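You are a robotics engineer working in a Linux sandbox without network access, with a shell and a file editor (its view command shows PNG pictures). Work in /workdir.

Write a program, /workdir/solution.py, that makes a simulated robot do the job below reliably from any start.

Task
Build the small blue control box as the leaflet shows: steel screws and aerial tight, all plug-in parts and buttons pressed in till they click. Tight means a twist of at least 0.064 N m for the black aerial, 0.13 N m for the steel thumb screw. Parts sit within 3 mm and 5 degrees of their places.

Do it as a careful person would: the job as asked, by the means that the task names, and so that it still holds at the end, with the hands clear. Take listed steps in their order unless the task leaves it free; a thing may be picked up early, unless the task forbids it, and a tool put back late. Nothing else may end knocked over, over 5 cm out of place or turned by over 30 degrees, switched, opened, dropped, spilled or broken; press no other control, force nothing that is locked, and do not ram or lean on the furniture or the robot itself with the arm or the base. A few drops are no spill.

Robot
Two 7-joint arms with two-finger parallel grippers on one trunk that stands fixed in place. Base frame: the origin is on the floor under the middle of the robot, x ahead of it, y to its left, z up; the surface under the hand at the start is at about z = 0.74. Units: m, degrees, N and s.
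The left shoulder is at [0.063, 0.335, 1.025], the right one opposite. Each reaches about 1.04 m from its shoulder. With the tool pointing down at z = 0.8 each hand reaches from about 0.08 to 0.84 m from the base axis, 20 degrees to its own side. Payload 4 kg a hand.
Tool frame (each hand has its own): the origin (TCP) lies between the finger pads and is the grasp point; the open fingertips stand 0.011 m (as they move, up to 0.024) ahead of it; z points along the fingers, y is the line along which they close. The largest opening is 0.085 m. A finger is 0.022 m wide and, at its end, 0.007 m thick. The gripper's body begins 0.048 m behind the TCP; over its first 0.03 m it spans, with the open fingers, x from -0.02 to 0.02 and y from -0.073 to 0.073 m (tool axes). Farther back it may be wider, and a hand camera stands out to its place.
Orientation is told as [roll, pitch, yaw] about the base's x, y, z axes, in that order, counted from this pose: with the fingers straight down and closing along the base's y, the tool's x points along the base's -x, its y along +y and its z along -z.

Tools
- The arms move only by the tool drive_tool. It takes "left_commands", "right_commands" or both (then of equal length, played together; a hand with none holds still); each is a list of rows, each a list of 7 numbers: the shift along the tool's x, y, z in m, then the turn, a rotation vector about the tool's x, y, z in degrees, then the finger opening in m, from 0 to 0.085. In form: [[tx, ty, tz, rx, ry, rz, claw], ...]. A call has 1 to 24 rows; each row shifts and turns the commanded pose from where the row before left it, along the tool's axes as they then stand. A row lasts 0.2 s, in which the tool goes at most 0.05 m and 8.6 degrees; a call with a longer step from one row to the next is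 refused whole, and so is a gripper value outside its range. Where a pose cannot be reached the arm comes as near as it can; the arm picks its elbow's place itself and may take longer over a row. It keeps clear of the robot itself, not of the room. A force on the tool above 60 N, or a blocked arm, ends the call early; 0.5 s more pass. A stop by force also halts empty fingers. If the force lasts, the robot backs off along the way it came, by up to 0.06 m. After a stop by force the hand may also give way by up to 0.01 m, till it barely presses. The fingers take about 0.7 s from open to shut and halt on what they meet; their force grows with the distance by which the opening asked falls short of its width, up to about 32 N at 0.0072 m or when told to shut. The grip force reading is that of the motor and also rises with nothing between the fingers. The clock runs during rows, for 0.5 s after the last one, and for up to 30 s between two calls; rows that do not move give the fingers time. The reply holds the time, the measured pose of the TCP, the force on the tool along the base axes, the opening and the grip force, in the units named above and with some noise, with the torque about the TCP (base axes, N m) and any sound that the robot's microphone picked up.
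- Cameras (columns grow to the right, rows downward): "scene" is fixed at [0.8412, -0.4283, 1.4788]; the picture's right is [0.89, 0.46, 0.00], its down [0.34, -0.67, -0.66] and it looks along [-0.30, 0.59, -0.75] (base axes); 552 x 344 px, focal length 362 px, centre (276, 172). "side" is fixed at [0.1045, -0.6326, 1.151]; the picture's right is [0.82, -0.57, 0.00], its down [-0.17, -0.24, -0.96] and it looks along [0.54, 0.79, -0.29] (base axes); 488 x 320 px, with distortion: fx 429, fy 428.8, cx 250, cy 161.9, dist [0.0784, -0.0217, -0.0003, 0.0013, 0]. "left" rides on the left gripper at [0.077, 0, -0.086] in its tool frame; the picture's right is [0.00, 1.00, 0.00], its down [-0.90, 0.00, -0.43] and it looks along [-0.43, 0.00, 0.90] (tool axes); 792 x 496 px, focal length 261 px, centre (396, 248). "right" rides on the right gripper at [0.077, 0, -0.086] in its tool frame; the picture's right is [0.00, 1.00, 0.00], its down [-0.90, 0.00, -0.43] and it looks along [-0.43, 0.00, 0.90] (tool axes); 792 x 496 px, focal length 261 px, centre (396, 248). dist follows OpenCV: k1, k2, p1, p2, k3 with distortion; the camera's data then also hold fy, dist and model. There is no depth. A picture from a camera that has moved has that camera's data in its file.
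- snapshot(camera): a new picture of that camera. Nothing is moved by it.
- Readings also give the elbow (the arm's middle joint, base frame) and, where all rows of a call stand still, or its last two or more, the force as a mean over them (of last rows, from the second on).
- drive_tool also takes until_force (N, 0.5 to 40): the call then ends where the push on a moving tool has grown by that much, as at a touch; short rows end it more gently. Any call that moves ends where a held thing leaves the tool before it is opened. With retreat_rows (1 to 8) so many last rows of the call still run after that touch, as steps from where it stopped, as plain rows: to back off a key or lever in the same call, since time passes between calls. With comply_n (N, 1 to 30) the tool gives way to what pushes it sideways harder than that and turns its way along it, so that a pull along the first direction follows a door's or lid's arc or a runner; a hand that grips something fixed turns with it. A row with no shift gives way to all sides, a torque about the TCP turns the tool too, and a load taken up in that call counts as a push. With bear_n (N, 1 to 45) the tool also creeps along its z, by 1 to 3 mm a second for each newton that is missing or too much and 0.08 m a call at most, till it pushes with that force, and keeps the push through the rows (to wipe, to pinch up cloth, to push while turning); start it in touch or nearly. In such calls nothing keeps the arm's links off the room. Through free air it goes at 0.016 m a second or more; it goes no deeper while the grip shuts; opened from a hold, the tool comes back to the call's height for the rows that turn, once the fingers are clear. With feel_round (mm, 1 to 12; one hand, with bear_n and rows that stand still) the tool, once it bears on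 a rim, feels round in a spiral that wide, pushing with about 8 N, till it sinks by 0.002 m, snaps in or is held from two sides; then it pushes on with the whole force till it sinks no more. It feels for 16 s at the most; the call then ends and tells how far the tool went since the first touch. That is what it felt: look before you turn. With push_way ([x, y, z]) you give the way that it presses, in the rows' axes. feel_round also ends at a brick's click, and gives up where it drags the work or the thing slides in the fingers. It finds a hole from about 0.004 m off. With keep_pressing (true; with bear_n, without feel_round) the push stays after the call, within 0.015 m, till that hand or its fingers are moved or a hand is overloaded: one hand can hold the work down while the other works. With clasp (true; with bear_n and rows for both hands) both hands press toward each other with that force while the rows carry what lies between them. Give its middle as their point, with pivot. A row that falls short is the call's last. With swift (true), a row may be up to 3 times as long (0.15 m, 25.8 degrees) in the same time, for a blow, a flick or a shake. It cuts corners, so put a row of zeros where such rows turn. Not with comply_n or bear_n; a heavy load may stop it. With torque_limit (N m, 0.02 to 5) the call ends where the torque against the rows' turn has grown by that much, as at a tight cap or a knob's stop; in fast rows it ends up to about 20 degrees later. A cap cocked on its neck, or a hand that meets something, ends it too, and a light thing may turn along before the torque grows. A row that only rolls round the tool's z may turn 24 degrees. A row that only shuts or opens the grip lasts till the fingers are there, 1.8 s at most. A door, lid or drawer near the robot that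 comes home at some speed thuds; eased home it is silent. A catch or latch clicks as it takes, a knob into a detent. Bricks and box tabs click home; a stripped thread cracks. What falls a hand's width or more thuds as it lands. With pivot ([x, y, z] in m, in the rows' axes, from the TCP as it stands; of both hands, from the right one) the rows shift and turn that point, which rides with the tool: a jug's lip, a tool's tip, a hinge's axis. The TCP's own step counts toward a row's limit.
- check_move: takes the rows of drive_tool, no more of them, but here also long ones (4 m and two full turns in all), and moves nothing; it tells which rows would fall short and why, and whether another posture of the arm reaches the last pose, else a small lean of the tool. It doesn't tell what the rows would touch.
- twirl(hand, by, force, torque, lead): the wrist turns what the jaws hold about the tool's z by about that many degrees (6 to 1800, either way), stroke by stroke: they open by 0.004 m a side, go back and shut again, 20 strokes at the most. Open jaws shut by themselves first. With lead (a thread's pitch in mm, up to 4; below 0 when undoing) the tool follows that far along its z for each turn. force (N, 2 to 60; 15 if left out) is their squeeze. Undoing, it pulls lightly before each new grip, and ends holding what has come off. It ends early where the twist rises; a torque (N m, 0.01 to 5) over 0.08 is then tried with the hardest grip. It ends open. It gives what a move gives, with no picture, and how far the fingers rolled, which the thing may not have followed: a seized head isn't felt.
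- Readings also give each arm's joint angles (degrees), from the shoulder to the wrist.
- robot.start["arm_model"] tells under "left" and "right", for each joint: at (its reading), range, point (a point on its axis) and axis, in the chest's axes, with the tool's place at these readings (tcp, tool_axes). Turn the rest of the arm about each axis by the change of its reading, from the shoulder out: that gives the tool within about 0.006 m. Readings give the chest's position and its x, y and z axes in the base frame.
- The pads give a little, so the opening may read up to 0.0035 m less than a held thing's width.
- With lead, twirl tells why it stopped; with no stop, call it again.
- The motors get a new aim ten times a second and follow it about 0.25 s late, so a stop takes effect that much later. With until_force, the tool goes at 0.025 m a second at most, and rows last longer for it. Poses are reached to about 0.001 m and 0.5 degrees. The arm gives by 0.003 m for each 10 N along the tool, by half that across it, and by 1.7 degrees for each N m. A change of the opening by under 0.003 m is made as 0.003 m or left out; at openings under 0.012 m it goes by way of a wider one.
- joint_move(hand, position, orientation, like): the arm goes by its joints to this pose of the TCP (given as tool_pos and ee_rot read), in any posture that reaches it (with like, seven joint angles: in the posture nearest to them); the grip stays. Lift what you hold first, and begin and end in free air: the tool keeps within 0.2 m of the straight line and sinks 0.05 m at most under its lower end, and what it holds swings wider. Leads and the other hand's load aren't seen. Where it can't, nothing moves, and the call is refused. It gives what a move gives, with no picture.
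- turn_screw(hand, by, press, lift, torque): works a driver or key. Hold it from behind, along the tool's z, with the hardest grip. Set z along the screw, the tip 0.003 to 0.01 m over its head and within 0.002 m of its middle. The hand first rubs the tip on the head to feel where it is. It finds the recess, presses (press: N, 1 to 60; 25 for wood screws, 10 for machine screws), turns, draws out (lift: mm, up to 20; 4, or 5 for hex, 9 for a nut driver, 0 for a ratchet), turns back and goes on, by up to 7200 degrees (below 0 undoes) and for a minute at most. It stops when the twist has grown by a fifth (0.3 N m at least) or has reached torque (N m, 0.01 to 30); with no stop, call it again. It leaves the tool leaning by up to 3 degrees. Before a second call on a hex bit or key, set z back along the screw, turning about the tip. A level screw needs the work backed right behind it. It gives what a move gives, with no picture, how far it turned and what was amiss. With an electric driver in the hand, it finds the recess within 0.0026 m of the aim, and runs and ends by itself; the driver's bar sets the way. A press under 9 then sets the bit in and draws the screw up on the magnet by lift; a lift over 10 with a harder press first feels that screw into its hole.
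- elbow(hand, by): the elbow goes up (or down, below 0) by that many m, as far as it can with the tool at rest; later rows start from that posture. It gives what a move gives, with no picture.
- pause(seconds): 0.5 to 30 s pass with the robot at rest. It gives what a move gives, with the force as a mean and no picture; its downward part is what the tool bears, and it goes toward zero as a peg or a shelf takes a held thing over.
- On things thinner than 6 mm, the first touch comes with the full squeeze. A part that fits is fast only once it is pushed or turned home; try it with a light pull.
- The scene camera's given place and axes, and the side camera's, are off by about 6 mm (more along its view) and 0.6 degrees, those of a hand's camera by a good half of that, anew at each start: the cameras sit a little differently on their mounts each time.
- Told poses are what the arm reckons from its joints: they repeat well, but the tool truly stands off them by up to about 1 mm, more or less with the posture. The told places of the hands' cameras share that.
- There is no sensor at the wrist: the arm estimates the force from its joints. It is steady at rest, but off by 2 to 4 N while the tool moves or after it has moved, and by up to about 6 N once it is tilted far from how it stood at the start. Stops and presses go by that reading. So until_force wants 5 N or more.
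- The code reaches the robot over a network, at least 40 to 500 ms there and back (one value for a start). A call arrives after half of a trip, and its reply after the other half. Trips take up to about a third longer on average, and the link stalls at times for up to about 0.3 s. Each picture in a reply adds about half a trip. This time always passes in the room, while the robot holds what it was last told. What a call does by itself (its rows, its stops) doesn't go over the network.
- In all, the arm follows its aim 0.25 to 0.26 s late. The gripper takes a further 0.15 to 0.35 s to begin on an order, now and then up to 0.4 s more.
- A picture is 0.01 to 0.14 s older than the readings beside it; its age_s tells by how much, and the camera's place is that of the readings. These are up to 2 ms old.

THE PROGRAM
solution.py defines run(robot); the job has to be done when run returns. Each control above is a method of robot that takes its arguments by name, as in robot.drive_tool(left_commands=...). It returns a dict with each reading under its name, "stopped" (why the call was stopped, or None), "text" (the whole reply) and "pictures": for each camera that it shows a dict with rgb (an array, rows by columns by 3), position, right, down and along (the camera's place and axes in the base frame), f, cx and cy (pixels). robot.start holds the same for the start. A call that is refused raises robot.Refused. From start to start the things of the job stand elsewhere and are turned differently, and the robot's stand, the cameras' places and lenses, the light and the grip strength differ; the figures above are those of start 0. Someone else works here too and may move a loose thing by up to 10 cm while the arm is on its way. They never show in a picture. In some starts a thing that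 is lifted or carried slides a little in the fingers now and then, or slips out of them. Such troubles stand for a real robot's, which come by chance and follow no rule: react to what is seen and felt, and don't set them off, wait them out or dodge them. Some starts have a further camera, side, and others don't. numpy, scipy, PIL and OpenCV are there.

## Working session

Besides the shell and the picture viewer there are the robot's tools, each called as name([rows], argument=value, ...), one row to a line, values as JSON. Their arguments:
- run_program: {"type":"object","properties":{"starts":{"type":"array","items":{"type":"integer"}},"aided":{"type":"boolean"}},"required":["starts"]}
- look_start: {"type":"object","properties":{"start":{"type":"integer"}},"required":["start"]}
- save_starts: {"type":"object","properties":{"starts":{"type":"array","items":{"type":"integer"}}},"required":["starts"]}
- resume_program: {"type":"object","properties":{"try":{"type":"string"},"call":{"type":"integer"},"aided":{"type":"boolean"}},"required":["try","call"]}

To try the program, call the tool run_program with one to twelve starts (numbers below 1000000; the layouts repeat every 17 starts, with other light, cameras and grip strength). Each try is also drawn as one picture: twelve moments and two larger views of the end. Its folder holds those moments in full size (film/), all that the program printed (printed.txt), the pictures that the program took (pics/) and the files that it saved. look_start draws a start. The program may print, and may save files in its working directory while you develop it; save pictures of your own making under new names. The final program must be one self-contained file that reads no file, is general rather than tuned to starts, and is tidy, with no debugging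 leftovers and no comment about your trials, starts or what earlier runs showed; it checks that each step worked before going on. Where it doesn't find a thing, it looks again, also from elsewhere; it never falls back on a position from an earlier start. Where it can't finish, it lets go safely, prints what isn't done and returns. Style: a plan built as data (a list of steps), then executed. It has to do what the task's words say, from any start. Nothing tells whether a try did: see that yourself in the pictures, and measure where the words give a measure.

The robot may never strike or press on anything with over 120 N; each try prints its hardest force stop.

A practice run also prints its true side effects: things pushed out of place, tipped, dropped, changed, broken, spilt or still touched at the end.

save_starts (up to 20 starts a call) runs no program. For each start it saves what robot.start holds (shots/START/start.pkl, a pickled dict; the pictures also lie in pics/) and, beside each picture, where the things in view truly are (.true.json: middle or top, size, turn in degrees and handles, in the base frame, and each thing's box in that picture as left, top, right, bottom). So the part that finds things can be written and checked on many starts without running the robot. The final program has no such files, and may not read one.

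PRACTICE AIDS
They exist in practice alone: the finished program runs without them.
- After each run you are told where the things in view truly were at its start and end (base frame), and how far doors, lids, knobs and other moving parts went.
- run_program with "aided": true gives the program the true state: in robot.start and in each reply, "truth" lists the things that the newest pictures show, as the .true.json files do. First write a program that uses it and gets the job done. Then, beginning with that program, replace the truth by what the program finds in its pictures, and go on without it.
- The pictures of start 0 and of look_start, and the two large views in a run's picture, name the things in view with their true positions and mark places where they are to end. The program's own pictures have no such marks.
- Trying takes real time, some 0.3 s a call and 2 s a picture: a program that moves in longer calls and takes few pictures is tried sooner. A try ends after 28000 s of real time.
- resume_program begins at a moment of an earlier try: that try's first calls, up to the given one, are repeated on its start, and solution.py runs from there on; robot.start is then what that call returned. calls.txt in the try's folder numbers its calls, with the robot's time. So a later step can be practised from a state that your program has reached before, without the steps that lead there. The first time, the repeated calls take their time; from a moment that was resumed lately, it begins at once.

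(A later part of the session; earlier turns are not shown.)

View /workdir/view/a.png

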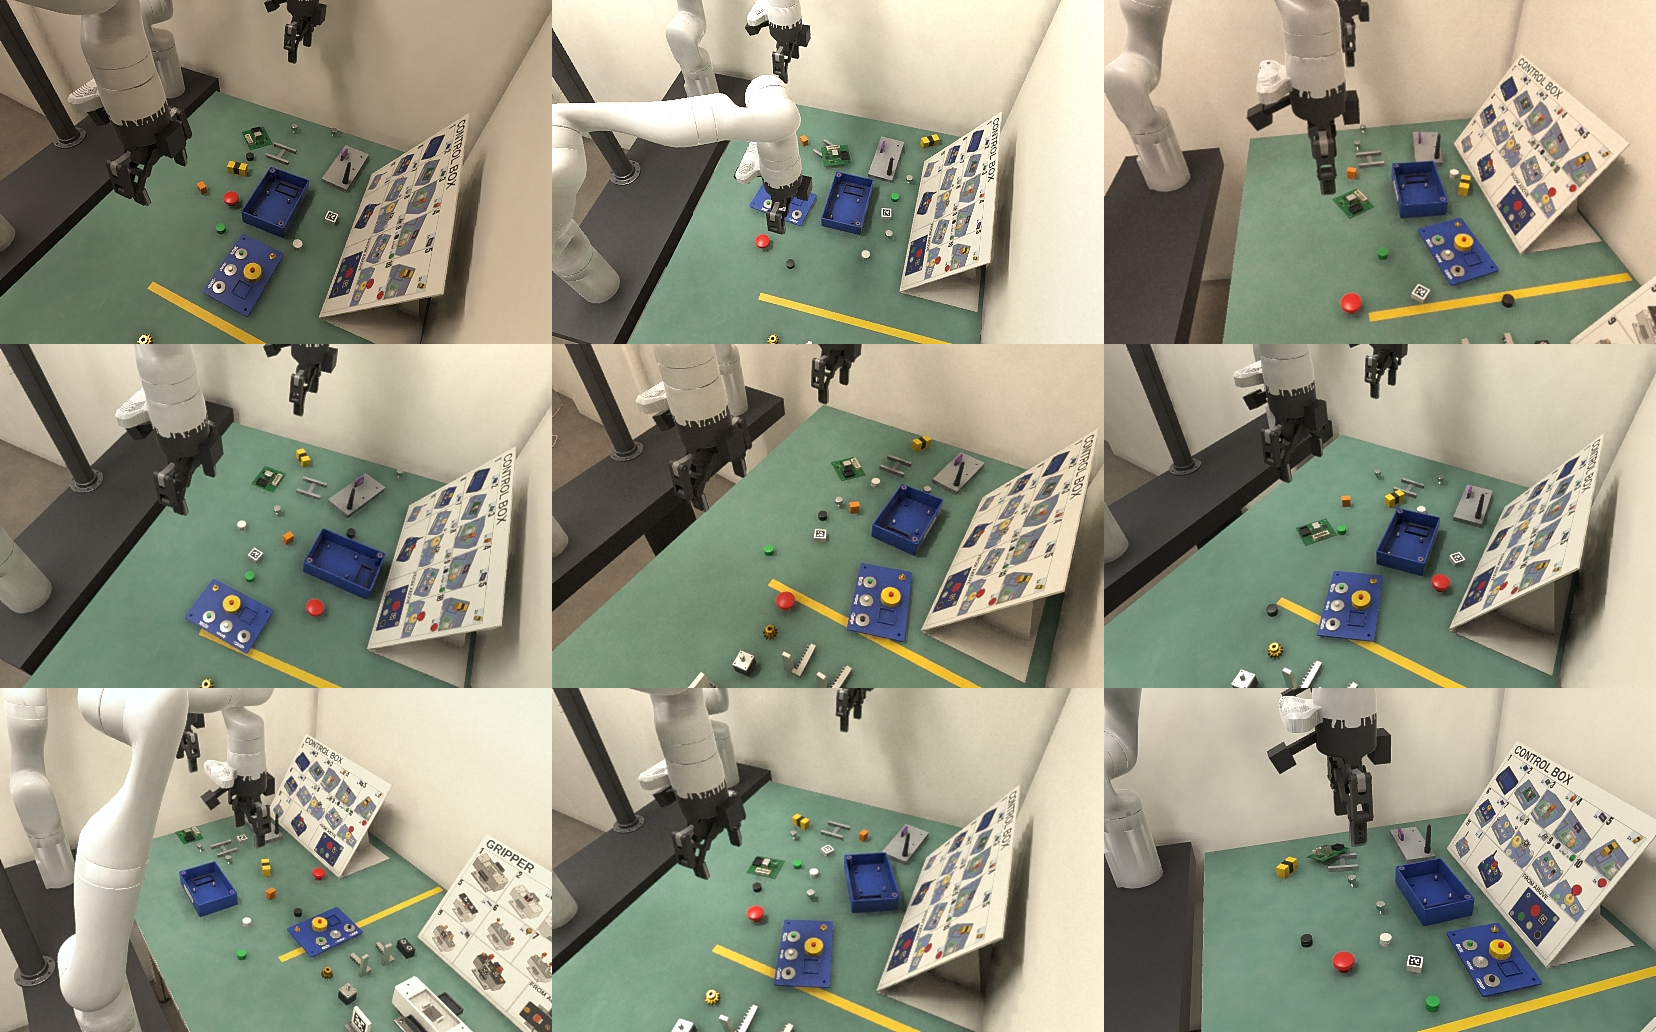

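View /workdir/view/b.png

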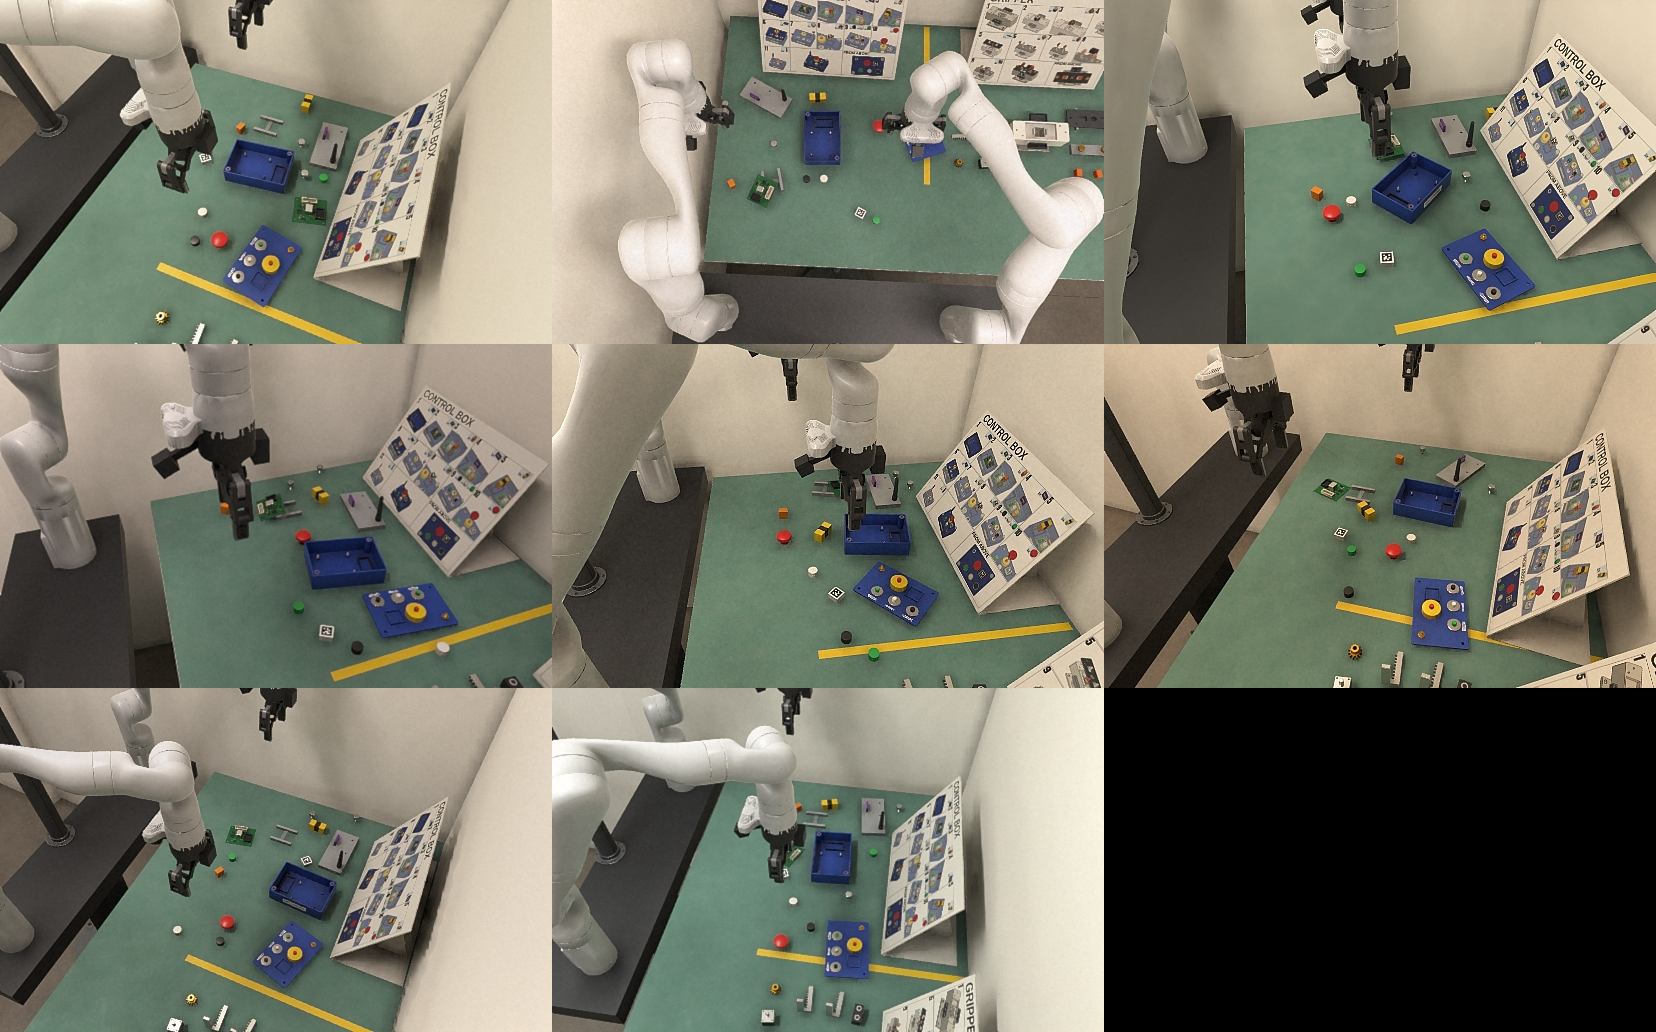

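```bash
cd /workdir && cat > tools/tab.py <<'E'
import json,glob,pickle
names=['blue control box','blue box lid','circuit board','board rest','small parts holder','battery pack','orange relay','marker tile']
for s in range(17):
    T={}
    for f in glob.glob(f'shots/{s}/pics/*.true.json'):
        for t in json.load(open(f))['things']:
            T[(t['name'],tuple(t['centre']))]=t
    out=[]
    for n in names:
        for k,t in T.items():
            if k[0]==n: out.append('%s %.2f %.2f %d%s'%(n.split()[-1],*t['centre'][:2],t['yaw'],(' z%.3f t%d'%(t['centre'][2],t['tilt']) if n=='circuit board' else '')))
    print(s,' | '.join(out))
    xs=[t['centre'] for t in T.values() if t['name'] not in ('brass pinion','toothed jaw')]
    print('    x',min(p[0] for p in xs),max(p[0] for p in xs),'y',min(p[1] for p in xs),max(p[1] for p in xs), [ (k[0],t['tilt']) for k,t in T.items() if t['tilt']], min(t['foot_top_z'][0] for t in T.values()))
E
python3 tools/tab.py
cat > solution.py <<'E'
import numpy as np, os, sys
from scipy.spatial.transform import Rotation as Rot
from PIL import Image
R0=np.diag([-1.,1,-1])
def rpy(r,p,y): return Rot.from_euler('xyz',[r,p,y],degrees=True).as_matrix()@R0
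class H:
    def __init__(s,robot,n):
        s.r=robot;s.n=n;s.p=np.array(robot.start[n+'_tool_pos']);s.R=rpy(*robot.start[n+'_ee_rot']);s.g=0.085
    def go(s,p,R,**k):
        p=np.array(p,float)
        rv=Rot.from_matrix(s.R.T@R).as_rotvec(degrees=True)
        n=int(max(1,np.ceil(np.linalg.norm(p-s.p)/0.04),np.ceil(np.linalg.norm(rv)/7)))
        rows=[];Rc=s.R
        for i in range(n):
            rows.append([*(Rc.T@(p-s.p)/n),*(rv/n),s.g]);Rc=Rc@Rot.from_rotvec(rv/n,degrees=True).as_matrix()
        rows=[[float(v) for v in r] for r in rows]
        while rows:
            o=s.r.drive_tool(**{s.n+'_commands':rows[:24]},**k);rows=rows[24:]
        s.p=p;s.R=R
        return o
def run(robot):
    print(os.getcwd(), os.listdir('.'), os.path.exists('/workdir/tools'), sys.version, [m for m in dir(robot)])
    L=H(robot,'left');Rr=H(robot,'right')
    Rr.go([0.45,-0.35,1.05],rpy(0,0,0))
    for i,(p,pit) in enumerate([([0.72,0.12,1.0],-25),([0.80,0.22,1.0],-25),([0.80,0.10,1.0],-25),([0.80,0.0,1.0],-25),([0.78,0.0,0.92],-25),([0.78,0.1,0.92],-25),([0.76,0.2,0.92],-25)]):
        o=L.go(p,rpy(0,pit,0))
        print(o['text'],list(o['pictures']))
        o=robot.snapshot(camera='left')
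        print(o['text'])
E
```

```text
0 box 0.60 0.06 -88 | lid 0.62 -0.14 -91 | board 0.43 0.26 138 z0.750 t0 | rest 0.53 0.23 -90 | holder 0.71 0.26 -95 | pack 0.46 0.11 -77 | relay 0.41 0.01 -117 | tile 0.74 0.08 -90
    x 0.408 0.737 y -0.136 0.369 [] 0.74
1 box 0.60 0.06 -90 | lid 0.43 0.03 -8 | board 0.53 0.22 23 z0.762 t0 | rest 0.50 0.23 -113 | pack 0.79 0.34 -57 | relay 0.42 0.24 -136 | tile 0.71 0.06 -78
    x 0.416 0.793 y -0.151 0.343 [] 0.74
2 box 0.67 0.17 -94 | lid 0.71 -0.03 -80 | board 0.51 0.16 -65 z0.750 t0 | rest 0.58 0.33 -90 | holder 0.75 0.35 -101 | pack 0.79 0.17 -26 | relay 0.52 0.26 -112 | tile 0.61 -0.12 -133
    x 0.475 0.794 y -0.165 0.471 [] 0.74
3 box 0.68 0.02 176 | lid 0.49 -0.20 -6 | board 0.41 0.21 -94 z0.750 t0 | rest 0.53 0.23 -90 | holder 0.65 0.25 -116 | pack 0.47 0.32 -136 | relay 0.54 0.04 -31 | tile 0.48 -0.04 -103
    x 0.406 0.739 y -0.195 0.368 [] 0.74
4 box 0.74 0.15 89 | lid 0.78 -0.07 -73 | board 0.52 0.25 -39 z0.750 t0 | rest 0.63 0.33 -90 | pack 0.66 0.44 -31 | relay 0.61 0.12 127 | tile 0.58 0.01 -153
    x 0.506 0.798 y -0.179 0.442 [] 0.74
5 box 0.68 0.02 -81 | lid 0.65 -0.19 -69 | board 0.45 -0.04 -124 z0.750 t0 | rest 0.58 0.23 -90 | pack 0.57 0.15 -26 | relay 0.46 0.08 127 | tile 0.79 0.03 -39
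    x 0.452 0.792 y -0.279 0.293 [] 0.74
6 box 0.40 0.06 -92 | lid 0.60 -0.23 1 | board 0.47 0.36 -91 z0.750 t0 | rest 0.53 0.23 -90 | pack 0.59 0.07 -23 | relay 0.55 -0.04 -79 | tile 0.60 0.24 176
    x 0.38 0.71 y -0.229 0.357 [] 0.74
7 box 0.70 0.05 120 | lid 0.64 -0.18 -68 | board 0.42 0.01 -171 z0.750 t0 | pack 0.42 0.21 -105 | relay 0.62 0.23 -15 | tile 0.55 0.13 149
    x 0.422 0.747 y -0.181 0.28 [] 0.74
8 box 0.66 0.06 91 | lid 0.69 -0.14 -93 | board 0.48 0.29 28 z0.759 t16 | rest 0.51 0.24 -100 | holder 0.69 0.27 -93 | pack 0.38 0.25 -43 | relay 0.58 0.35 21 | tile 0.55 -0.12 -119
    x 0.381 0.715 y -0.205 0.355 [('circuit board', 16)] 0.74
9 box 0.57 0.07 -174 | lid 0.68 -0.16 -101 | board 0.73 0.01 14 z0.750 t0 | rest 0.53 0.23 -90 | pack 0.61 0.34 3 | relay 0.46 0.18 -16 | tile 0.42 0.05 134
    x 0.417 0.739 y -0.169 0.341 [] 0.74
10 box 0.58 0.07 -177 | lid 0.61 -0.23 -159 | board 0.41 0.25 159 z0.761 t12 | pack 0.71 0.10 6 | relay 0.42 0.34 122 | tile 0.36 -0.05 -25
    x 0.337 0.712 y -0.228 0.38 [('circuit board', 12)] 0.74
11 box 0.57 0.07 40 | lid 0.66 -0.16 -74 | board 0.55 0.23 -82 z0.762 t0 | rest 0.55 0.23 -82 | holder 0.73 0.24 -89 | pack 0.87 0.30 -95 | relay 0.36 0.10 -134 | tile 0.47 -0.10 81
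    x 0.358 0.866 y -0.162 0.347 [] 0.74
12 box 0.64 0.09 168 | lid 0.71 -0.06 173 | board 0.55 0.35 82 z0.761 t17 | rest 0.58 0.33 -91 | pack 0.69 0.35 11 | relay 0.43 0.38 -124 | tile 0.53 -0.07 151
    x 0.433 0.788 y -0.167 0.48 [('circuit board', 17)] 0.74
13 box 0.64 0.06 172 | lid 0.64 -0.12 -45 | board 0.59 0.28 -166 z0.758 t9 | rest 0.53 0.29 -104 | pack 0.50 0.09 142 | relay 0.41 0.18 -94 | tile 0.51 -0.11 131
    x 0.404 0.786 y -0.268 0.321 [('circuit board', 9)] 0.74
14 box 0.64 0.20 176 | lid 0.72 -0.12 98 | board 0.37 0.21 161 z0.750 t0 | rest 0.46 0.20 -92 | holder 0.72 0.38 -120 | pack 0.49 0.13 -130 | relay 0.53 0.38 73 | tile 0.45 0.04 82
    x 0.369 0.806 y -0.118 0.448 [] 0.74
15 box 0.71 0.10 -4 | lid 0.74 -0.09 -107 | board 0.46 0.22 12 z0.750 t0 | rest 0.58 0.28 -90 | pack 0.67 0.34 86 | relay 0.47 0.07 153 | tile 0.68 0.21 -44
    x 0.448 0.777 y -0.145 0.424 [] 0.74
16 box 0.60 0.07 -86 | lid 0.69 -0.21 -85 | board 0.47 0.08 -116 z0.750 t0 | rest 0.53 0.23 -90 | pack 0.56 0.29 106 | relay 0.47 0.26 137 | tile 0.47 -0.00 -67
    x 0.466 0.788 y -0.221 0.308 [] 0.74
```

run_program(starts=[0])

```text
start 0: the program ran to its end; ended at 15 s after 15 calls; force stops 0; side effects: none; picture: runs/002_start0/film.png
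truly, at the start (base frame, m): blue control box middle [0.6, 0.059, 0.762], turned -88.0 degrees; circuit board middle [0.435, 0.255, 0.75], turned 138.0 degrees; blue box lid middle [0.622, -0.136, 0.756], turned -91.0 degrees; orange relay middle [0.408, 0.013, 0.753], turned -117.0 degrees; radio card middle [0.694, 0.285, 0.759], turned -95.0 degrees; battery pack middle [0.455, 0.112, 0.754], turned -77.0 degrees; steel thumb screw middle [0.522, 0.33, 0.752], turned -149.0 degrees; steel thumb screw middle [0.633, 0.369, 0.752], turned 15.0 degrees; marker tile middle [0.737, 0.082, 0.747], turned -90.0 degrees; green run button middle [0.515, -0.066, 0.747], turned -106.0 degrees; white home button middle [0.695, -0.023, 0.747], turned -151.0 degrees; black grip button middle [0.459, 0.172, 0.747], turned -23.0 degrees; red stop mushroom middle [0.495, 0.015, 0.754], turned -73.0 degrees; black aerial middle [0.729, 0.199, 0.791], turned -95.0 degrees; board rest middle [0.53, 0.225, 0.746], turned -90.0 degrees; small parts holder middle [0.712, 0.256, 0.751], turned -95.0 degrees
truly, at the end (base frame, m): blue control box middle [0.6, 0.059, 0.762], turned -88.0 degrees; circuit board middle [0.435, 0.255, 0.75], turned 138.0 degrees; blue box lid middle [0.622, -0.136, 0.756], turned -91.0 degrees; orange relay middle [0.408, 0.013, 0.753], turned -117.0 degrees; radio card middle [0.694, 0.285, 0.759], turned -95.0 degrees; battery pack middle [0.455, 0.112, 0.754], turned -77.0 degrees; steel thumb screw middle [0.522, 0.33, 0.752], turned -149.0 degrees; steel thumb screw middle [0.633, 0.369, 0.752], turned 15.0 degrees; marker tile middle [0.737, 0.082, 0.747], turned -90.0 degrees; green run button middle [0.515, -0.066, 0.747], turned -106.0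 degrees; white home button middle [0.695, -0.023, 0.747], turned -151.0 degrees; black grip button middle [0.459, 0.172, 0.747], turned -23.0 degrees; red stop mushroom middle [0.495, 0.015, 0.754], turned -73.0 degrees; black aerial middle [0.729, 0.199, 0.791], turned -95.0 degrees; small parts holder middle [0.712, 0.256, 0.751], turned -95.0 degrees; control box leaflet middle [0.888, 0.062, 0.873], turned -87.0 degrees
8, 171.3]
right_elbow: [0.148, -0.402, 1.43]
left joints allow a turn about the tool's z of: [350.0, 0.0]
chest position: [0.0, -0.0001, 1.0248]
chest axes: [[1.0, 0.0, 0.0], [0.0, 1.0, 0.0], [0.0, 0.0, 1.0]] []
taken
t: 11.2
left_tool_pos: [0.7794, 0.1119, 0.9187]
left_ee_rot: [0.1, -25.0, -0.5]
left_force: [0.4, 0.6, -0.7]
left_ft_torque: [-0.06, 0.01, 0.01]
left_finger_gap: 0.0853
left_finger_force: 0.0
left_joint angles: [46.1, 77.4, 103.0, 57.7, -91.8, 83.2, -166.5]
left_elbow: [0.3551, 0.0422, 1.1102]
right_tool_pos: [0.4499, -0.3494, 1.05]
right_ee_rot: [0.0, 0.0, 0.0]
right_force: [-0.2, -0.5, -0.9]
right_ft_torque: [0.13, -0.09, 0.17]
right_finger_gap: 0.0853
right_finger_force: 0.1
right_joint angles: [-35.9, 16.3, -43.1, 91.4, 11.3, 76.8, 171.3]
right_elbow: [0.148, -0.402, 1.43]
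left joints allow a turn about the tool's z of: [340.0, 0.0]
chest position: [-0.0001, -0.0001, 1.0248]
chest axes: [[1.0, 0.0, 0.0001], [0.0, 1.0, 0.0], [-0.0001, 0.0, 1.0]] []
taken
t: 12.9
left_tool_pos: [0.7795, 0.2115, 0.919]
left_ee_rot: [-0.1, -24.9, -0.5]
left_force: [1.7, 0.4, -1.2]
left_ft_torque: [-0.09, 0.19, -0.13]
left_finger_gap: 0.0853
left_finger_force: 0.0
left_joint angles: [40.6, 76.2, 101.6, 65.8, -93.4, 83.9, -152.8]
left_elbow: [0.3799, 0.0731, 1.119]
right_tool_pos: [0.45, -0.3495, 1.05]
right_ee_rot: [0.0, -0.1, 0.0]
right_force: [0.2, -0.8, -1.2]
right_ft_torque: [0.19, -0.04, 0.14]
right_finger_gap: 0.0853
right_finger_force: 0.0
right_joint angles: [-35.9, 16.2, -43.1, 91.4, 11.3, 76.8, 171.3]
right_elbow: [0.148, -0.402, 1.43]
left joints allow a turn about the tool's z of: [330.0, -20.0]
chest position: [0.0, -0.0001, 1.0248]
chest axes: [[1.0, 0.0, 0.0], [0.0, 1.0, 0.0], [0.0, 0.0, 1.0]] []
taken
t: 14.5
left_tool_pos: [0.7604, 0.3109, 0.9191]
left_ee_rot: [-0.1, -25.1, -0.4]
left_force: [0.0, 1.7, -2.0]
left_ft_torque: [-0.19, -0.13, -0.11]
left_finger_gap: 0.0853
left_finger_force: 0.0
left_joint angles: [34.9, 74.9, 100.8, 74.3, -94.8, 85.5, -138.6]
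left_elbow: [0.402, 0.1071, 1.129]
right_tool_pos: [0.45, -0.3494, 1.05]
right_ee_rot: [0.0, -0.1, 0.0]
right_force: [0.2, -0.8, -1.3]
right_ft_torque: [0.2, -0.03, 0.11]
right_finger_gap: 0.0853
right_finger_force: 0.0
right_joint angles: [-35.9, 16.2, -43.1, 91.4, 11.3, 76.8, 171.3]
right_elbow: [0.148, -0.402, 1.43]
left joints allow a turn about the tool's z of: [320.0, -30.0]
chest position: [0.0, -0.0001, 1.0248]
chest axes: [[1.0, 0.0, 0.0], [0.0, 1.0, 0.0], [0.0, 0.0, 1.0]] []
taken
```

```bash
cd /workdir && ls -R runs | head -50; head -c 3500 runs/002_start0/printed.txt; grep -n "left_tool_pos\|short\|reach" runs/002_start0/printed.txt; cat runs/002_start0/calls.txt | cut -c1-200
```

```text
runs:
002_start0

runs/002_start0:
calls.txt
film
film.png
pics
printed.txt
solution.py

runs/002_start0/film:
00_0s.png
01_0s.png
02_6s.png
03_6s.png
04_6s.png
05_6s.png
06_11s.png
07_11s.png
08_11s.png
09_11s.png
10_15s.png
11_15s.png

runs/002_start0/pics:
000_left.json
000_left.png
000_right.json
000_right.png
000_scene.json
000_scene.png
000_side.json
000_side.png
003_left.json
003_left.png
006_left.json
006_left.png
008_left.json
008_left.png
010_left.json
010_left.png
013_left.json
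013_left.png
015_left.json
015_left.png
017_left.json
017_left.png
/workdir/runs/002_start0 ['.link', 'solution.py', 'printed.txt', 'pics'] True 3.13.15 (main, Aug  5 2026, 12:25:43) [GCC 15.3.0] ['Refused', '__class__', '__delattr__', '__dict__', '__dir__', '__doc__', '__eq__', '__firstlineno__', '__format__', '__ge__', '__getattr__', '__getattribute__', '__getstate__', '__gt__', '__hash__', '__init__', '__init_subclass__', '__le__', '__lt__', '__module__', '__ne__', '__new__', '__reduce__', '__reduce_ex__', '__repr__', '__setattr__', '__sizeof__', '__static_attributes__', '__str__', '__subclasshook__', '__weakref__', '_answer', '_n', 'start']
t: 4.0
left_tool_pos: [0.7203, 0.1197, 1.0001]
left_ee_rot: [0.3, -24.7, 0.1]
left_force: [1.1, 1.1, -0.5]
left_ft_torque: [-0.15, 0.04, -0.08]
left_finger_gap: 0.0853
left_finger_force: 0.0
left_joint angles: [47.8, 47.7, 59.5, 65.3, -41.0, 61.9, -176.0]
left_elbow: [0.278, 0.1021, 1.304]
right_tool_pos: [0.4498, -0.3495, 1.0499]
right_ee_rot: [0.0, -0.1, 0.0]
right_force: [0.7, 0.0, -1.0]
right_ft_torque: [0.07, 0.07, 0.1]
right_finger_gap: 0.0853
right_finger_force: 0.1
right_joint angles: [-35.9, 16.2, -43.1, 91.4, 11.3, 76.7, 171.3]
right_elbow: [0.148, -0.402, 1.43]
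left joints allow a turn about the tool's z of: [360.0, 0.0]
chest position: [0.0, -0.0, 1.0248]
chest axes: [[1.0, 0.0, 0.0], [0.0, 1.0, -0.0001], [0.0, 0.0001, 1.0]] []
taken
t: 5.8
left_tool_pos: [0.7996, 0.2195, 0.9984]
left_ee_rot: [0.0, -24.6, 0.0]
left_force: [0.3, 0.5, -1.3]
left_ft_torque: [-0.08, 0.04, -0.15]
left_finger_gap: 0.0853
left_finger_force: 0.0
left_joint angles: [29.0, 52.9, 54.3, 50.1, -44.6, 67.5, -169.7]
left_elbow: [0.3601, 0.1729, 1.275]
right_tool_pos: [0.4498, -0.3496, 1.05]
right_ee_rot: [0.0, -0.1, 0.0]
right_force: [0.6, 0.0, -1.3]
right_ft_torque: [0.0, 0.07, 0.25]
right_finger_gap: 0.0853
right_finger_force: 0.1
right_joint angles: [-35.9, 16.2, -43.1, 91.5, 11.3, 76.7, 171.3]
right_elbow: [0.148, -0.402, 1.43]
left joints allow a turn about the tool's z of: [360.0, -10.0]
chest position: [0.0, -0.0001, 1.0248]
chest axes: [[1.0, 0.0, 0.0], [0.0, 1.0, 0.0], [0.0, 0.0, 1.0]] []
taken
t: 8.3
left_tool_pos: [0.7996, 0.1148, 0.999]
left_ee_rot: [0.2, -24.9, 0.0]
left_force: [1.6, 0.7, -2.1]
left_ft_torque: [-0.05, 0.08, -0.08]
left_finger_gap: 0.0853
left_finger_force: 0.1
left_joint angles: [38.7, 70.1, 102.5, 40.1, -87.7, 88.3, -175.9]
left_elbow: [0.379, 0.092, 1.1621]
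left hand out of reach, approached as far as the arm can: row 3 (row 3: joint 7 at its end (1 is at the shoulder); short by 0.015 m and 0.0 degrees)
right_tool_pos: [0.4498, -0.3496, 1.0499]
right_ee_rot: [0.0, -0.1, 0.0]
right_force: [0.1, -0.5, -0.6]
right_ft_torque: [0.11, -0.05, 0.19]
right_finger_gap: 0.0853
right_finger_force: 0.2
right_joint angles: [-35.9, 16.2, -43.1, 91.4, 11.3, 76.7, 171.3]
right_elbow: [0.148, -0.402, 1.43]
left joints allow a turn about the tool's z of: [350.0, 0.0]
chest position: [0.0, -0.0001, 1.0248]
chest axes: [[1.0, 0.0, 0.0], [0.0, 1.0, 0.0], [0.0, 0.0, 1.0]] []
taken
t: 9.6
left_tool_pos: [0.7986, 0.112, 0.999]
left_ee_rot: [0.1, -24.9, -0.5]
left_force: [1.4, 0.6, -1.8]
left_ft_torque: [-0.09, 0.15, -0.09]
left_finger_gap: 0.0853
left_finger_force: 0.2
left_joint angles: [38.9, 70.3, 103.2, 40.4, -88.5, 88.6, -175.5]
left_elbow: [0.3779, 0.0901, 1.161]
left hand out of reach, approached as far as the arm can: row 1 (row 1: joint 7 at its end (1 is at the shoulder); short by 0.03 m and 0.0 degrees)
right_tool_pos: [0.45, -0.3495, 1.05]
right_ee_rot: [0.0, -0.3:left_tool_pos: [0.7203, 0.1197, 1.0001]
24:left_tool_pos: [0.7996, 0.2195, 0.9984]
45:left_tool_pos: [0.7996, 0.1148, 0.999]
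53:left hand out of reach, approached as far as the arm can: row 3 (row 3: joint 7 at its end (1 is at the shoulder); short by 0.015 m and 0.0 degrees)
67:left_tool_pos: [0.7986, 0.112, 0.999]
75:left hand out of reach, approached as far as the arm can: row 1 (row 1: joint 7 at its end (1 is at the shoulder); short by 0.03 m and 0.0 degrees)
89:left_tool_pos: [0.7794, 0.1119, 0.9187]
110:left_tool_pos: [0.7795, 0.2115, 0.919]
131:left_tool_pos: [0.7604, 0.3109, 0.9191]
1 1.6 s drive_tool
2 4.0 s drive_tool
3 4.2 s snapshot
4 5.8 s drive_tool
5 6.0 s snapshot
6 8.3 s drive_tool
7 8.6 s snapshot
8 9.6 s drive_tool
9 9.8 s snapshot
10 11.2 s drive_tool
11 11.4 s snapshot
12 12.9 s drive_tool
13 13.1 s snapshot
14 14.5 s drive_tool
15 14.7 s snapshot
```

View /workdir/runs/002_start0/film.png

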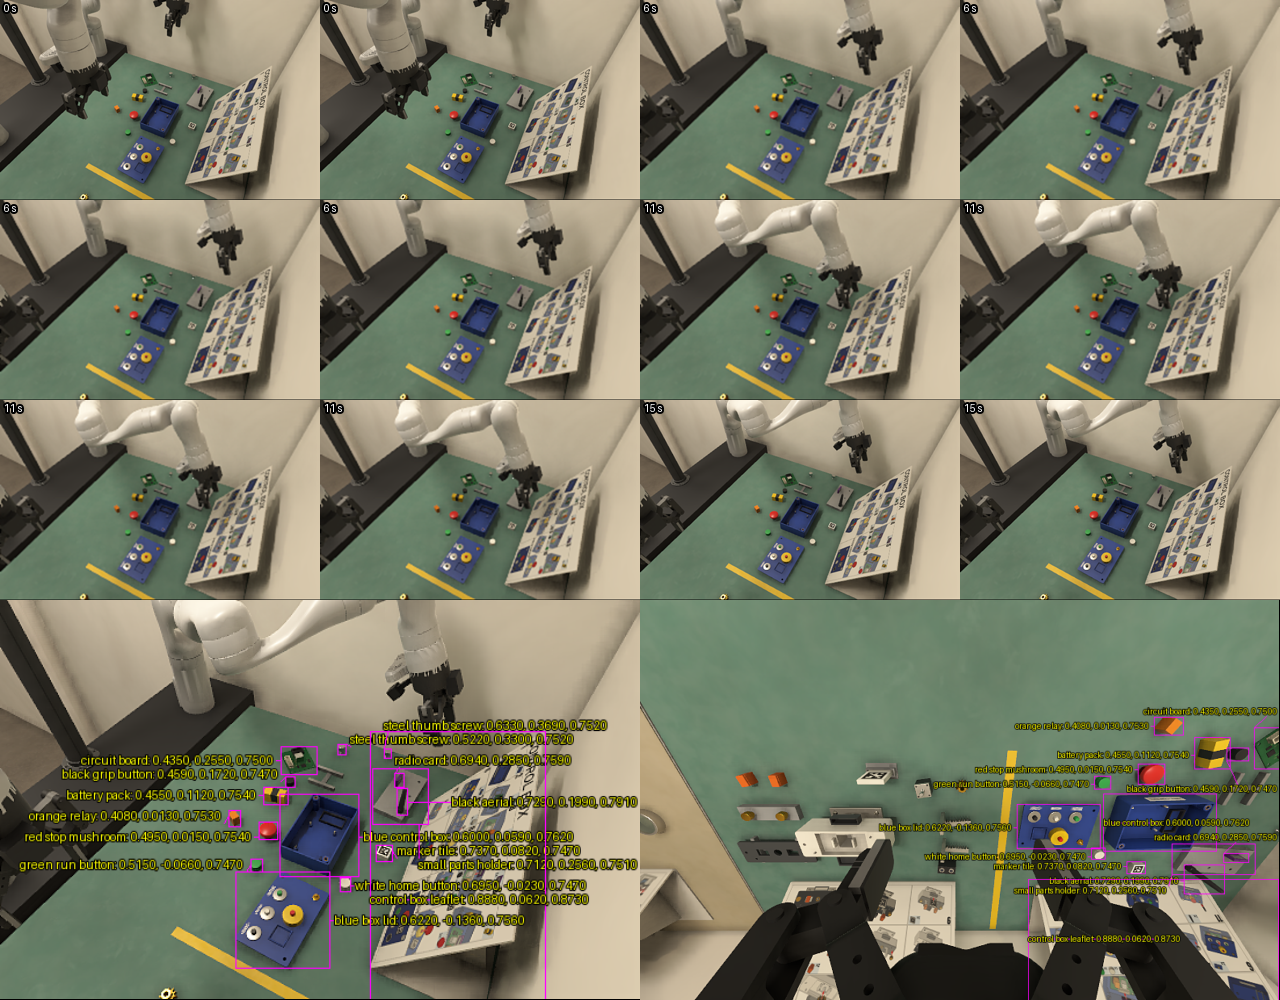

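```bash
cd /workdir && python3 -c "
from PIL import Image
W=Image.new('RGB',(792*2,496*2))
for i,n in enumerate(['003','008','010','015']):
    W.paste(Image.open(f'runs/002_start0/pics/{n}_left.png').rotate(180),(792*(i%2),496*(i//2)))
W.save('view/a.png')
"
```

```text
(no output)
```

View /workdir/view/a.png

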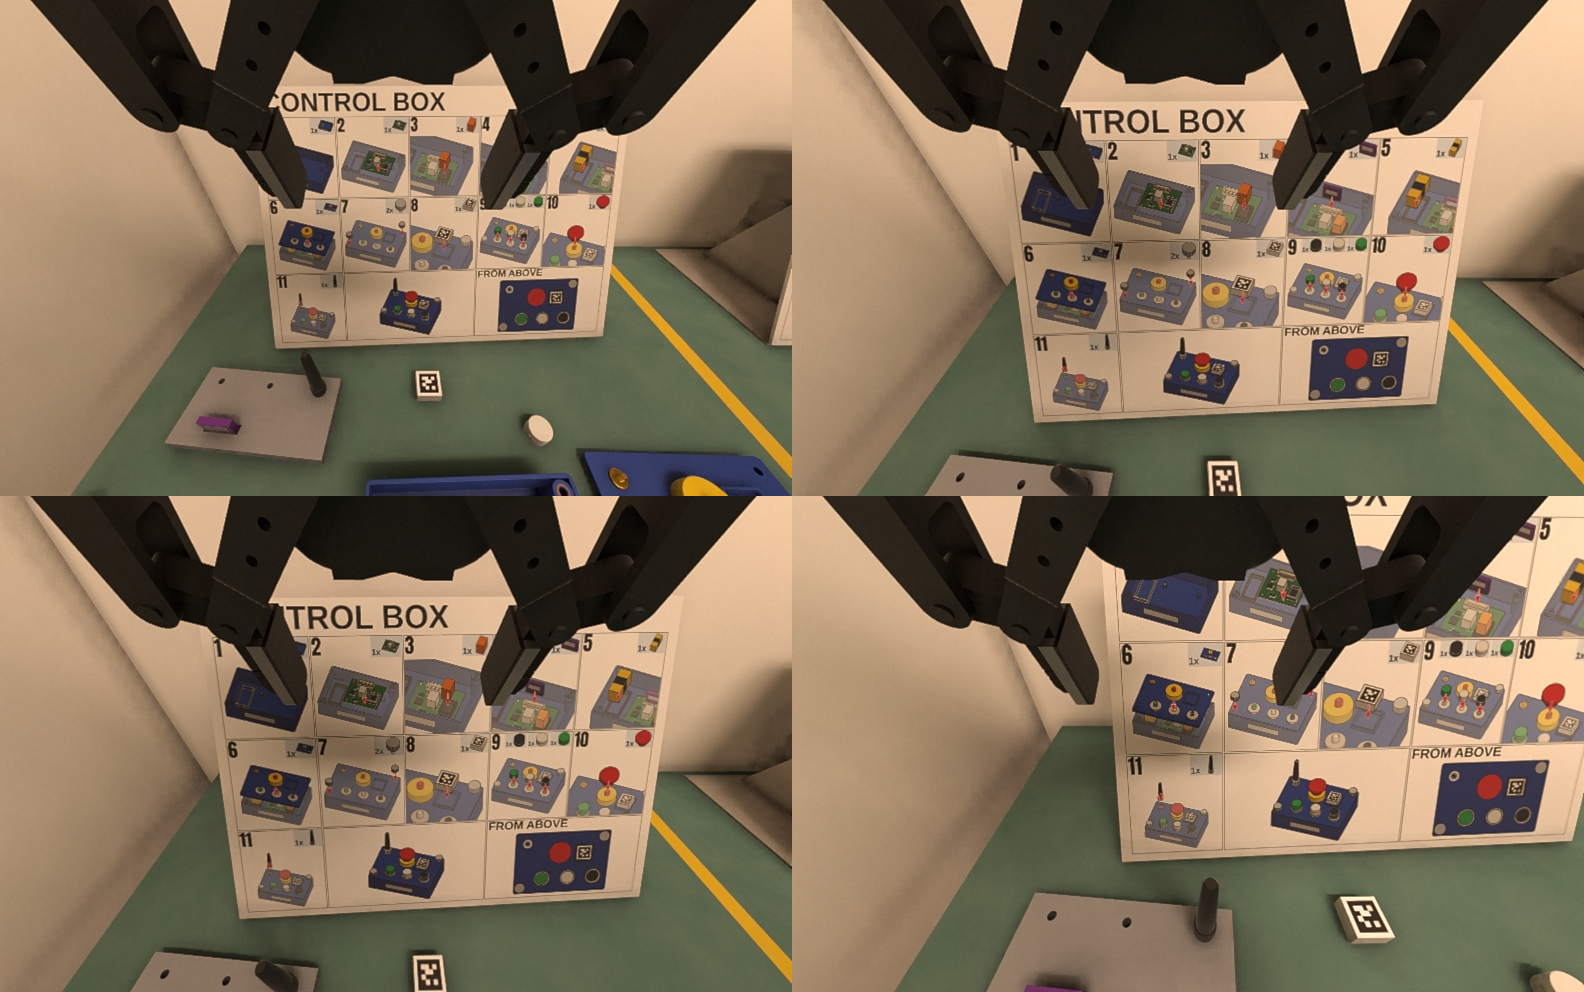

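```bash
cd /workdir && python3 -c "
import pickle
for s in range(17):
    d=pickle.load(open(f'shots/{s}/start.pkl','rb'))
    print(s,[(c,p['f'],p['cx'],p['cy'],p['rgb'].shape[:2],p.get('dist') is not None) for c,p in d['pictures'].items()], d['left_joint angles'],d['right_joint angles'])
" | cut -c1-330
cat > lib.py <<'E'
import numpy as np, os, sys, pickle, json
from scipy.spatial.transform import Rotation as Rot
R0=np.diag([-1.,1,-1])
def rpy(r,p,y): return Rot.from_euler('xyz',[r,p,y],degrees=True).as_matrix()@R0
def to_rpy(R): return Rot.from_matrix(R@R0).as_euler('xyz',degrees=True)
class H:
    def __init__(s,robot,n):
        s.r=robot;s.n=n;s.g=robot.start[n+'_finger_gap'] if robot.start[n+'_finger_force']<5 else 0.0; s.g=min(s.g,0.085); s.read(robot.start); s.k=0
    def read(s,o):
        s.o=o;s.p=np.array(o[s.n+'_tool_pos']);s.R=rpy(*o[s.n+'_ee_rot']);s.q=np.array(o[s.n+'_joint angles']);s.F=np.array(o[s.n+'_force']);s.gap=o[s.n+'_finger_gap']
        return o
    def brief(s,tag=''):
        o=s.o
        extra=[l for l in o['text'].split('\n') if not any(l.startswith(k) for k in ('t:','left_','right_','chest'))]
        print(tag,'t',o['t'],s.p,to_rpy(s.R).round(1),'F',s.F,'T',o[s.n+'_ft_torque'],'gap',s.gap,o[s.n+'_finger_force'],'q7',s.q[6],o['stopped'],extra)
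    def rows(s,rows,**k):
        rows=[[float(v) for v in r] for r in rows]
        while rows:
            o=s.read(s.r.drive_tool(**{s.n+'_commands':rows[:24]},**k));rows=rows[24:]
            if o['stopped']: break
        return o
    def go(s,p,R=None,step=0.04,turn=0,hold=0,**k):
        p=np.array(p,float); R=s.R if R is None else R
        Rs=s.R
        # turn: extra spin about tool z (deg) made on the way
        Rz=lambda a:Rot.from_rotvec([0,0,a],degrees=True).as_matrix()
        rv=Rot.from_matrix(Rs.T@R@Rz(-turn)).as_rotvec(degrees=True)
        n=int(max(1,np.ceil(np.linalg.norm(p-s.p)/step),np.ceil((np.linalg.norm(rv)+abs(turn))/8)))
        rows=[];Rc=Rs
        for i in range(n):
            Rn=Rs@Rot.from_rotvec(rv*(i+1)/n,degrees=True).as_matrix()@Rz(turn*(i+1)/n)
            rows.append([*(Rc.T@(p-s.p)/n),*Rot.from_matrix(Rc.T@Rn).as_rotvec(degrees=True),s.g]);Rc=Rn
        rows+=[[0,0,0,0,0,0,s.g]]*hold
        return s.rows(rows,**k)
    def goy(s,p,yaw,tilt=0,roll=0,**k):
        """yaw about vertical, tilt about own closing axis; chooses the turn the wrist allows"""
        R=rpy(roll,tilt,yaw)
        y0=np.degrees(np.arctan2(-s.R[0,1],s.R[1,1]))
        sh=np.array([0.06,0.33 if s.n=='left' else -0.33])
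        az=lambda q:np.degrees(np.arctan2(q[1]-sh[1],q[0]-sh[0]))
        daz=az(p)-az(s.p)
        sg=-1 if s.n=='left' else 1
        d=(yaw-y0+180)%360-180
        d=min((d-360,d,d+360),key=lambda d:abs(s.q[6]+sg*(d-daz)))
        return s.go(p,R,turn=-d,**k)
    def grip(s,g,n=1):
        s.g=g; return s.rows([[0,0,0,0,0,0,g]]*n)
    def snap(s,tag,cam=None):
        cam=cam or s.n
        o=s.read(s.r.snapshot(camera=cam))
        pic=o['pictures'][cam]
        d=dict(pic); d['tag']=tag; d['cam']=cam
        for k in o:
            if k not in('pictures','text'): d[k]=o[k]
        os.makedirs('snaps',exist_ok=True)
        pickle.dump(d,open(f'snaps/{tag}.pkl','wb'))
        return d
E
cat > solution.py <<'E'
import sys; sys.path.insert(0,'/workdir')
from lib import *
def run(robot):
    L=H(robot,'left');Rr=H(robot,'right')
    Rr.go([0.45,-0.30,1.05],rpy(0,0,-20))
    def look(tag,c,yaw,h,tilt=0,back=0.02):
        # camera-side offset so that the thing is seen clear of the fingers
        R=rpy(0,tilt,yaw); p=np.array([c[0],c[1],h])-np.array([R[0,0],R[1,0],0])*back
        L.goy(p,yaw,tilt,hold=2); L.brief(tag); L.snap(tag)
    L.goy([0.55,0.2,0.95],-60)
    for y in (-60,-130,-200,-270):
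        look(f'box{-y}',(0.6,0.059),y,0.825)
    for y in (-270,-200,-130,-70):
        look(f'lid{-y}',(0.622,-0.136),y,0.815)
    L.goy([0.5,0.1,0.87],-70)
    for y in (-42,-132,-222,-312):
        look(f'board{-y}',(0.435,0.255),y,0.80)
    for y in (-300,-210,-117):
        look(f'relay{-y}',(0.43,0.03),y,0.80)
    for y in (-77,-167,-257):
        look(f'batt{-y}',(0.455,0.13),y,0.80)
    L.goy([0.6,0.25,0.9],-200)
    for y in (-185,-95,-30):
        look(f'holder{-y}',(0.70,0.25),y,0.86)
    L.goy([0.65,0.1,0.95],-30)
    Rr.goy([0.4,-0.4,1.05],-30)
    L.goy([0.70,0.2,1.0],0,-60)
    n=np.array([-np.cos(np.radians(30)),0,0.5]); up=np.array([0.5,0,np.cos(np.radians(30))]); c=np.array([0.888,0.062,0.873])
    for v in (0.12,0.04):
        for u in ((0.12,0.04,-0.04,-0.12) if v>0.1 else (-0.12,-0.04,0.04,0.12)):
            p=c+up*v+np.array([-0.052*u,u,0])+n*0.04
            L.go(p,rpy(0,-60,0)@Rot.from_rotvec([0,0,25],degrees=True).as_matrix(),hold=2);L.brief();L.snap(f'leaf{v}_{u}')
    p=c+up*-0.02+np.array([0,-0.1,0])+n*0.04
    L.go(p,rpy(0,-45,0)@Rot.from_rotvec([0,0,25],degrees=True).as_matrix(),hold=2);L.brief();L.snap(f'leaf_above')
E
```

```text
0 [('scene', 361.5, 276.0, 172.0, (344, 552), False), ('right', 261.0, 396.0, 248.0, (496, 792), False), ('left', 261.0, 396.0, 248.0, (496, 792), False), ('side', 429.0, 250.0, 161.9, (320, 488), True)] [28.8, 27.5, 50.3, 89.7, -21.8, 73.2, -155.3] [-5.8, 29.5, -41.8, 75.5, 19.4, 82.0, 145.2]
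1 [('scene', 472.6, 276.0, 172.0, (344, 552), False), ('right', 261.0, 396.0, 248.0, (496, 792), False), ('left', 261.0, 396.0, 248.0, (496, 792), False), ('side', 429.0, 250.0, 161.9, (320, 488), True)] [0.9, 9.4, -21.6, 90.1, 3.3, 81.2, 157.2] [-2.9, 31.1, -40.6, 74.4, 19.7, 81.4, 143.7]
2 [('scene', 411.7, 276.0, 172.0, (344, 552), False), ('right', 261.0, 396.0, 248.0, (496, 792), False), ('left', 261.0, 396.0, 248.0, (496, 792), False), ('side', 429.0, 250.0, 161.9, (320, 488), True)] [12.4, 27.2, 33.3, 79.9, -14.8, 77.3, -158.8] [22.8, 23.9, -15.6, 79.4, 6.4, 77.5, 141.5]
3 [('scene', 397.5, 276.0, 172.0, (344, 552), False), ('right', 261.0, 396.0, 248.0, (496, 792), False), ('left', 261.0, 396.0, 248.0, (496, 792), False), ('side', 429.0, 250.0, 161.9, (320, 488), True)] [-16.4, 28.5, -49.8, 82.2, 21.8, 79.3, 145.9] [-1.9, 19.8, -40.5, 83.1, 12.8, 81.7, 141.3]
4 [('scene', 402.1, 276.0, 172.0, (344, 552), False), ('right', 261.0, 396.0, 248.0, (496, 792), False), ('left', 261.0, 396.0, 248.0, (496, 792), False), ('side', 429.0, 250.0, 161.9, (320, 488), True)] [-15.7, 31.5, -50.9, 85.2, 24.8, 75.1, 142.5] [-9.4, 32.2, -47.6, 79.2, 23.6, 78.9, 141.6]
5 [('scene', 386.1, 276.0, 172.0, (344, 552), False), ('right', 261.0, 396.0, 248.0, (496, 792), False), ('left', 261.0, 396.0, 248.0, (496, 792), False), ('side', 401.7, 250.0, 161.9, (320, 488), True)] [-18.5, 24.0, -42.3, 90.1, 16.7, 72.3, 153.6] [-0.4, 32.8, -39.9, 73.7, 20.5, 80.5, 141.9]
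6 [('scene', 472.6, 276.0, 172.0, (344, 552), False), ('right', 261.0, 396.0, 248.0, (496, 792), False), ('left', 261.0, 396.0, 248.0, (496, 792), False), ('side', 386.9, 250.0, 161.9, (320, 488), True)] [-0.4, 13.7, -29.9, 85.1, 6.8, 83.0, 150.4] [-5.6, 19.8, -43.5, 86.3, 13.7, 79.3, 141.3]
7 [('scene', 365.2, 276.0, 172.0, (344, 552), False), ('right', 261.0, 396.0, 248.0, (496, 792), False), ('left', 261.0, 396.0, 248.0, (496, 792), False), ('side', 429.0, 250.0, 161.9, (320, 488), True)] [37.1, 30.6, 61.1, 81.9, -26.7, 82.9, -156.3] [-19.1, 33.9, -56.9, 86.8, 28.9, 75.0, 139.2]
8 [('scene', 454.2, 276.0, 172.0, (344, 552), False), ('right', 261.0, 396.0, 248.0, (496, 792), False), ('left', 261.0, 396.0, 248.0, (496, 792), False), ('side', 429.0, 250.0, 161.9, (320, 488), True)] [41.4, 30.1, 63.3, 86.9, -27.1, 79.6, -156.4] [8.6, 22.7, -31.8, 82.3, 12.0, 78.4, 139.2]
9 [('scene', 374.5, 276.0, 172.0, (344, 552), False), ('right', 261.0, 396.0, 248.0, (496, 792), False), ('left', 261.0, 396.0, 248.0, (496, 792), False), ('side', 429.0, 250.0, 161.9, (320, 488), True)] [-11.2, 24.0, -38.2, 81.0, 14.9, 80.0, 152.8] [4.7, 34.6, -34.3, 74.9, 19.2, 76.3, 141.2]
10 [('scene', 472.6, 276.0, 172.0, (344, 552), False), ('right', 261.0, 396.0, 248.0, (496, 792), False), ('left', 261.0, 396.0, 248.0, (496, 792), False), ('side', 429.0, 250.0, 161.9, (320, 488), True)] [19.9, 17.7, 30.6, 78.5, -8.9, 86.2, -169.9] [1.0, 31.2, -35.8, 73.9, 17.9, 80.4, 144.3]
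11 [('scene', 472.6, 276.0, 172.0, (344, 552), False), ('right', 261.0, 396.0, 248.0, (496, 792), False), ('left', 261.0, 396.0, 248.0, (496, 792), False), ('side', 429.0, 250.0, 161.9, (320, 488), True)] [-22.9, 24.0, -45.4, 93.2, 17.9, 70.3, 153.9] [20.6, 23.6, -18.8, 76.8, 7.5, 80.9, 141.0]
12 [('scene', 428.3, 276.0, 172.0, (344, 552), False), ('right', 261.0, 396.0, 248.0, (496, 792), False), ('left', 261.0, 396.0, 248.0, (496, 792), False), ('side', 365.6, 250.0, 161.9, (320, 488), True)] [41.5, 19.5, 65.9, 85.7, -17.7, 86.2, -155.4] [38.4, 17.6, -6.7, 84.0, 2.1, 78.5, 134.8]
13 [('scene', 405.2, 276.0, 172.0, (344, 552), False), ('right', 261.0, 396.0, 248.0, (496, 792), False), ('left', 261.0, 396.0, 248.0, (496, 792), False), ('side', 429.0, 250.0, 161.9, (320, 488), True)] [-127.5, -47.8, -73.6, 90.6, -46.6, 101.6, -130.8] [5.4, 35.3, -34.9, 73.7, 19.9, 76.9, 140.2]
14 [('scene', 380.9, 276.0, 172.0, (344, 552), False), ('right', 261.0, 396.0, 248.0, (496, 792), False), ('left', 261.0, 396.0, 248.0, (496, 792), False), ('side', 429.0, 250.0, 161.9, (320, 488), True)] [26.0, 38.9, 66.2, 81.5, -35.4, 82.2, -140.0] [32.9, 16.1, -11.1, 89.7, 3.4, 74.3, 135.4]
15 [('scene', 472.6, 276.0, 172.0, (344, 552), False), ('right', 261.0, 396.0, 248.0, (496, 792), False), ('left', 261.0, 396.0, 248.0, (496, 792), False), ('side', 429.0, 250.0, 161.9, (320, 488), True)] [29.7, 24.5, 53.4, 78.5, -19.5, 86.4, -157.7] [7.1, 32.8, -30.7, 71.2, 16.3, 80.2, 143.5]
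16 [('scene', 472.6, 276.0, 172.0, (344, 552), False), ('right', 261.0, 396.0, 248.0, (496, 792), False), ('left', 261.0, 396.0, 248.0, (496, 792), False), ('side', 429.0, 250.0, 161.9, (320, 488), True)] [57.1, 24.3, 75.8, 88.7, -23.6, 85.3, -160.6] [-0.1, 31.8, -36.3, 77.4, 18.7, 76.7, 143.8]
```

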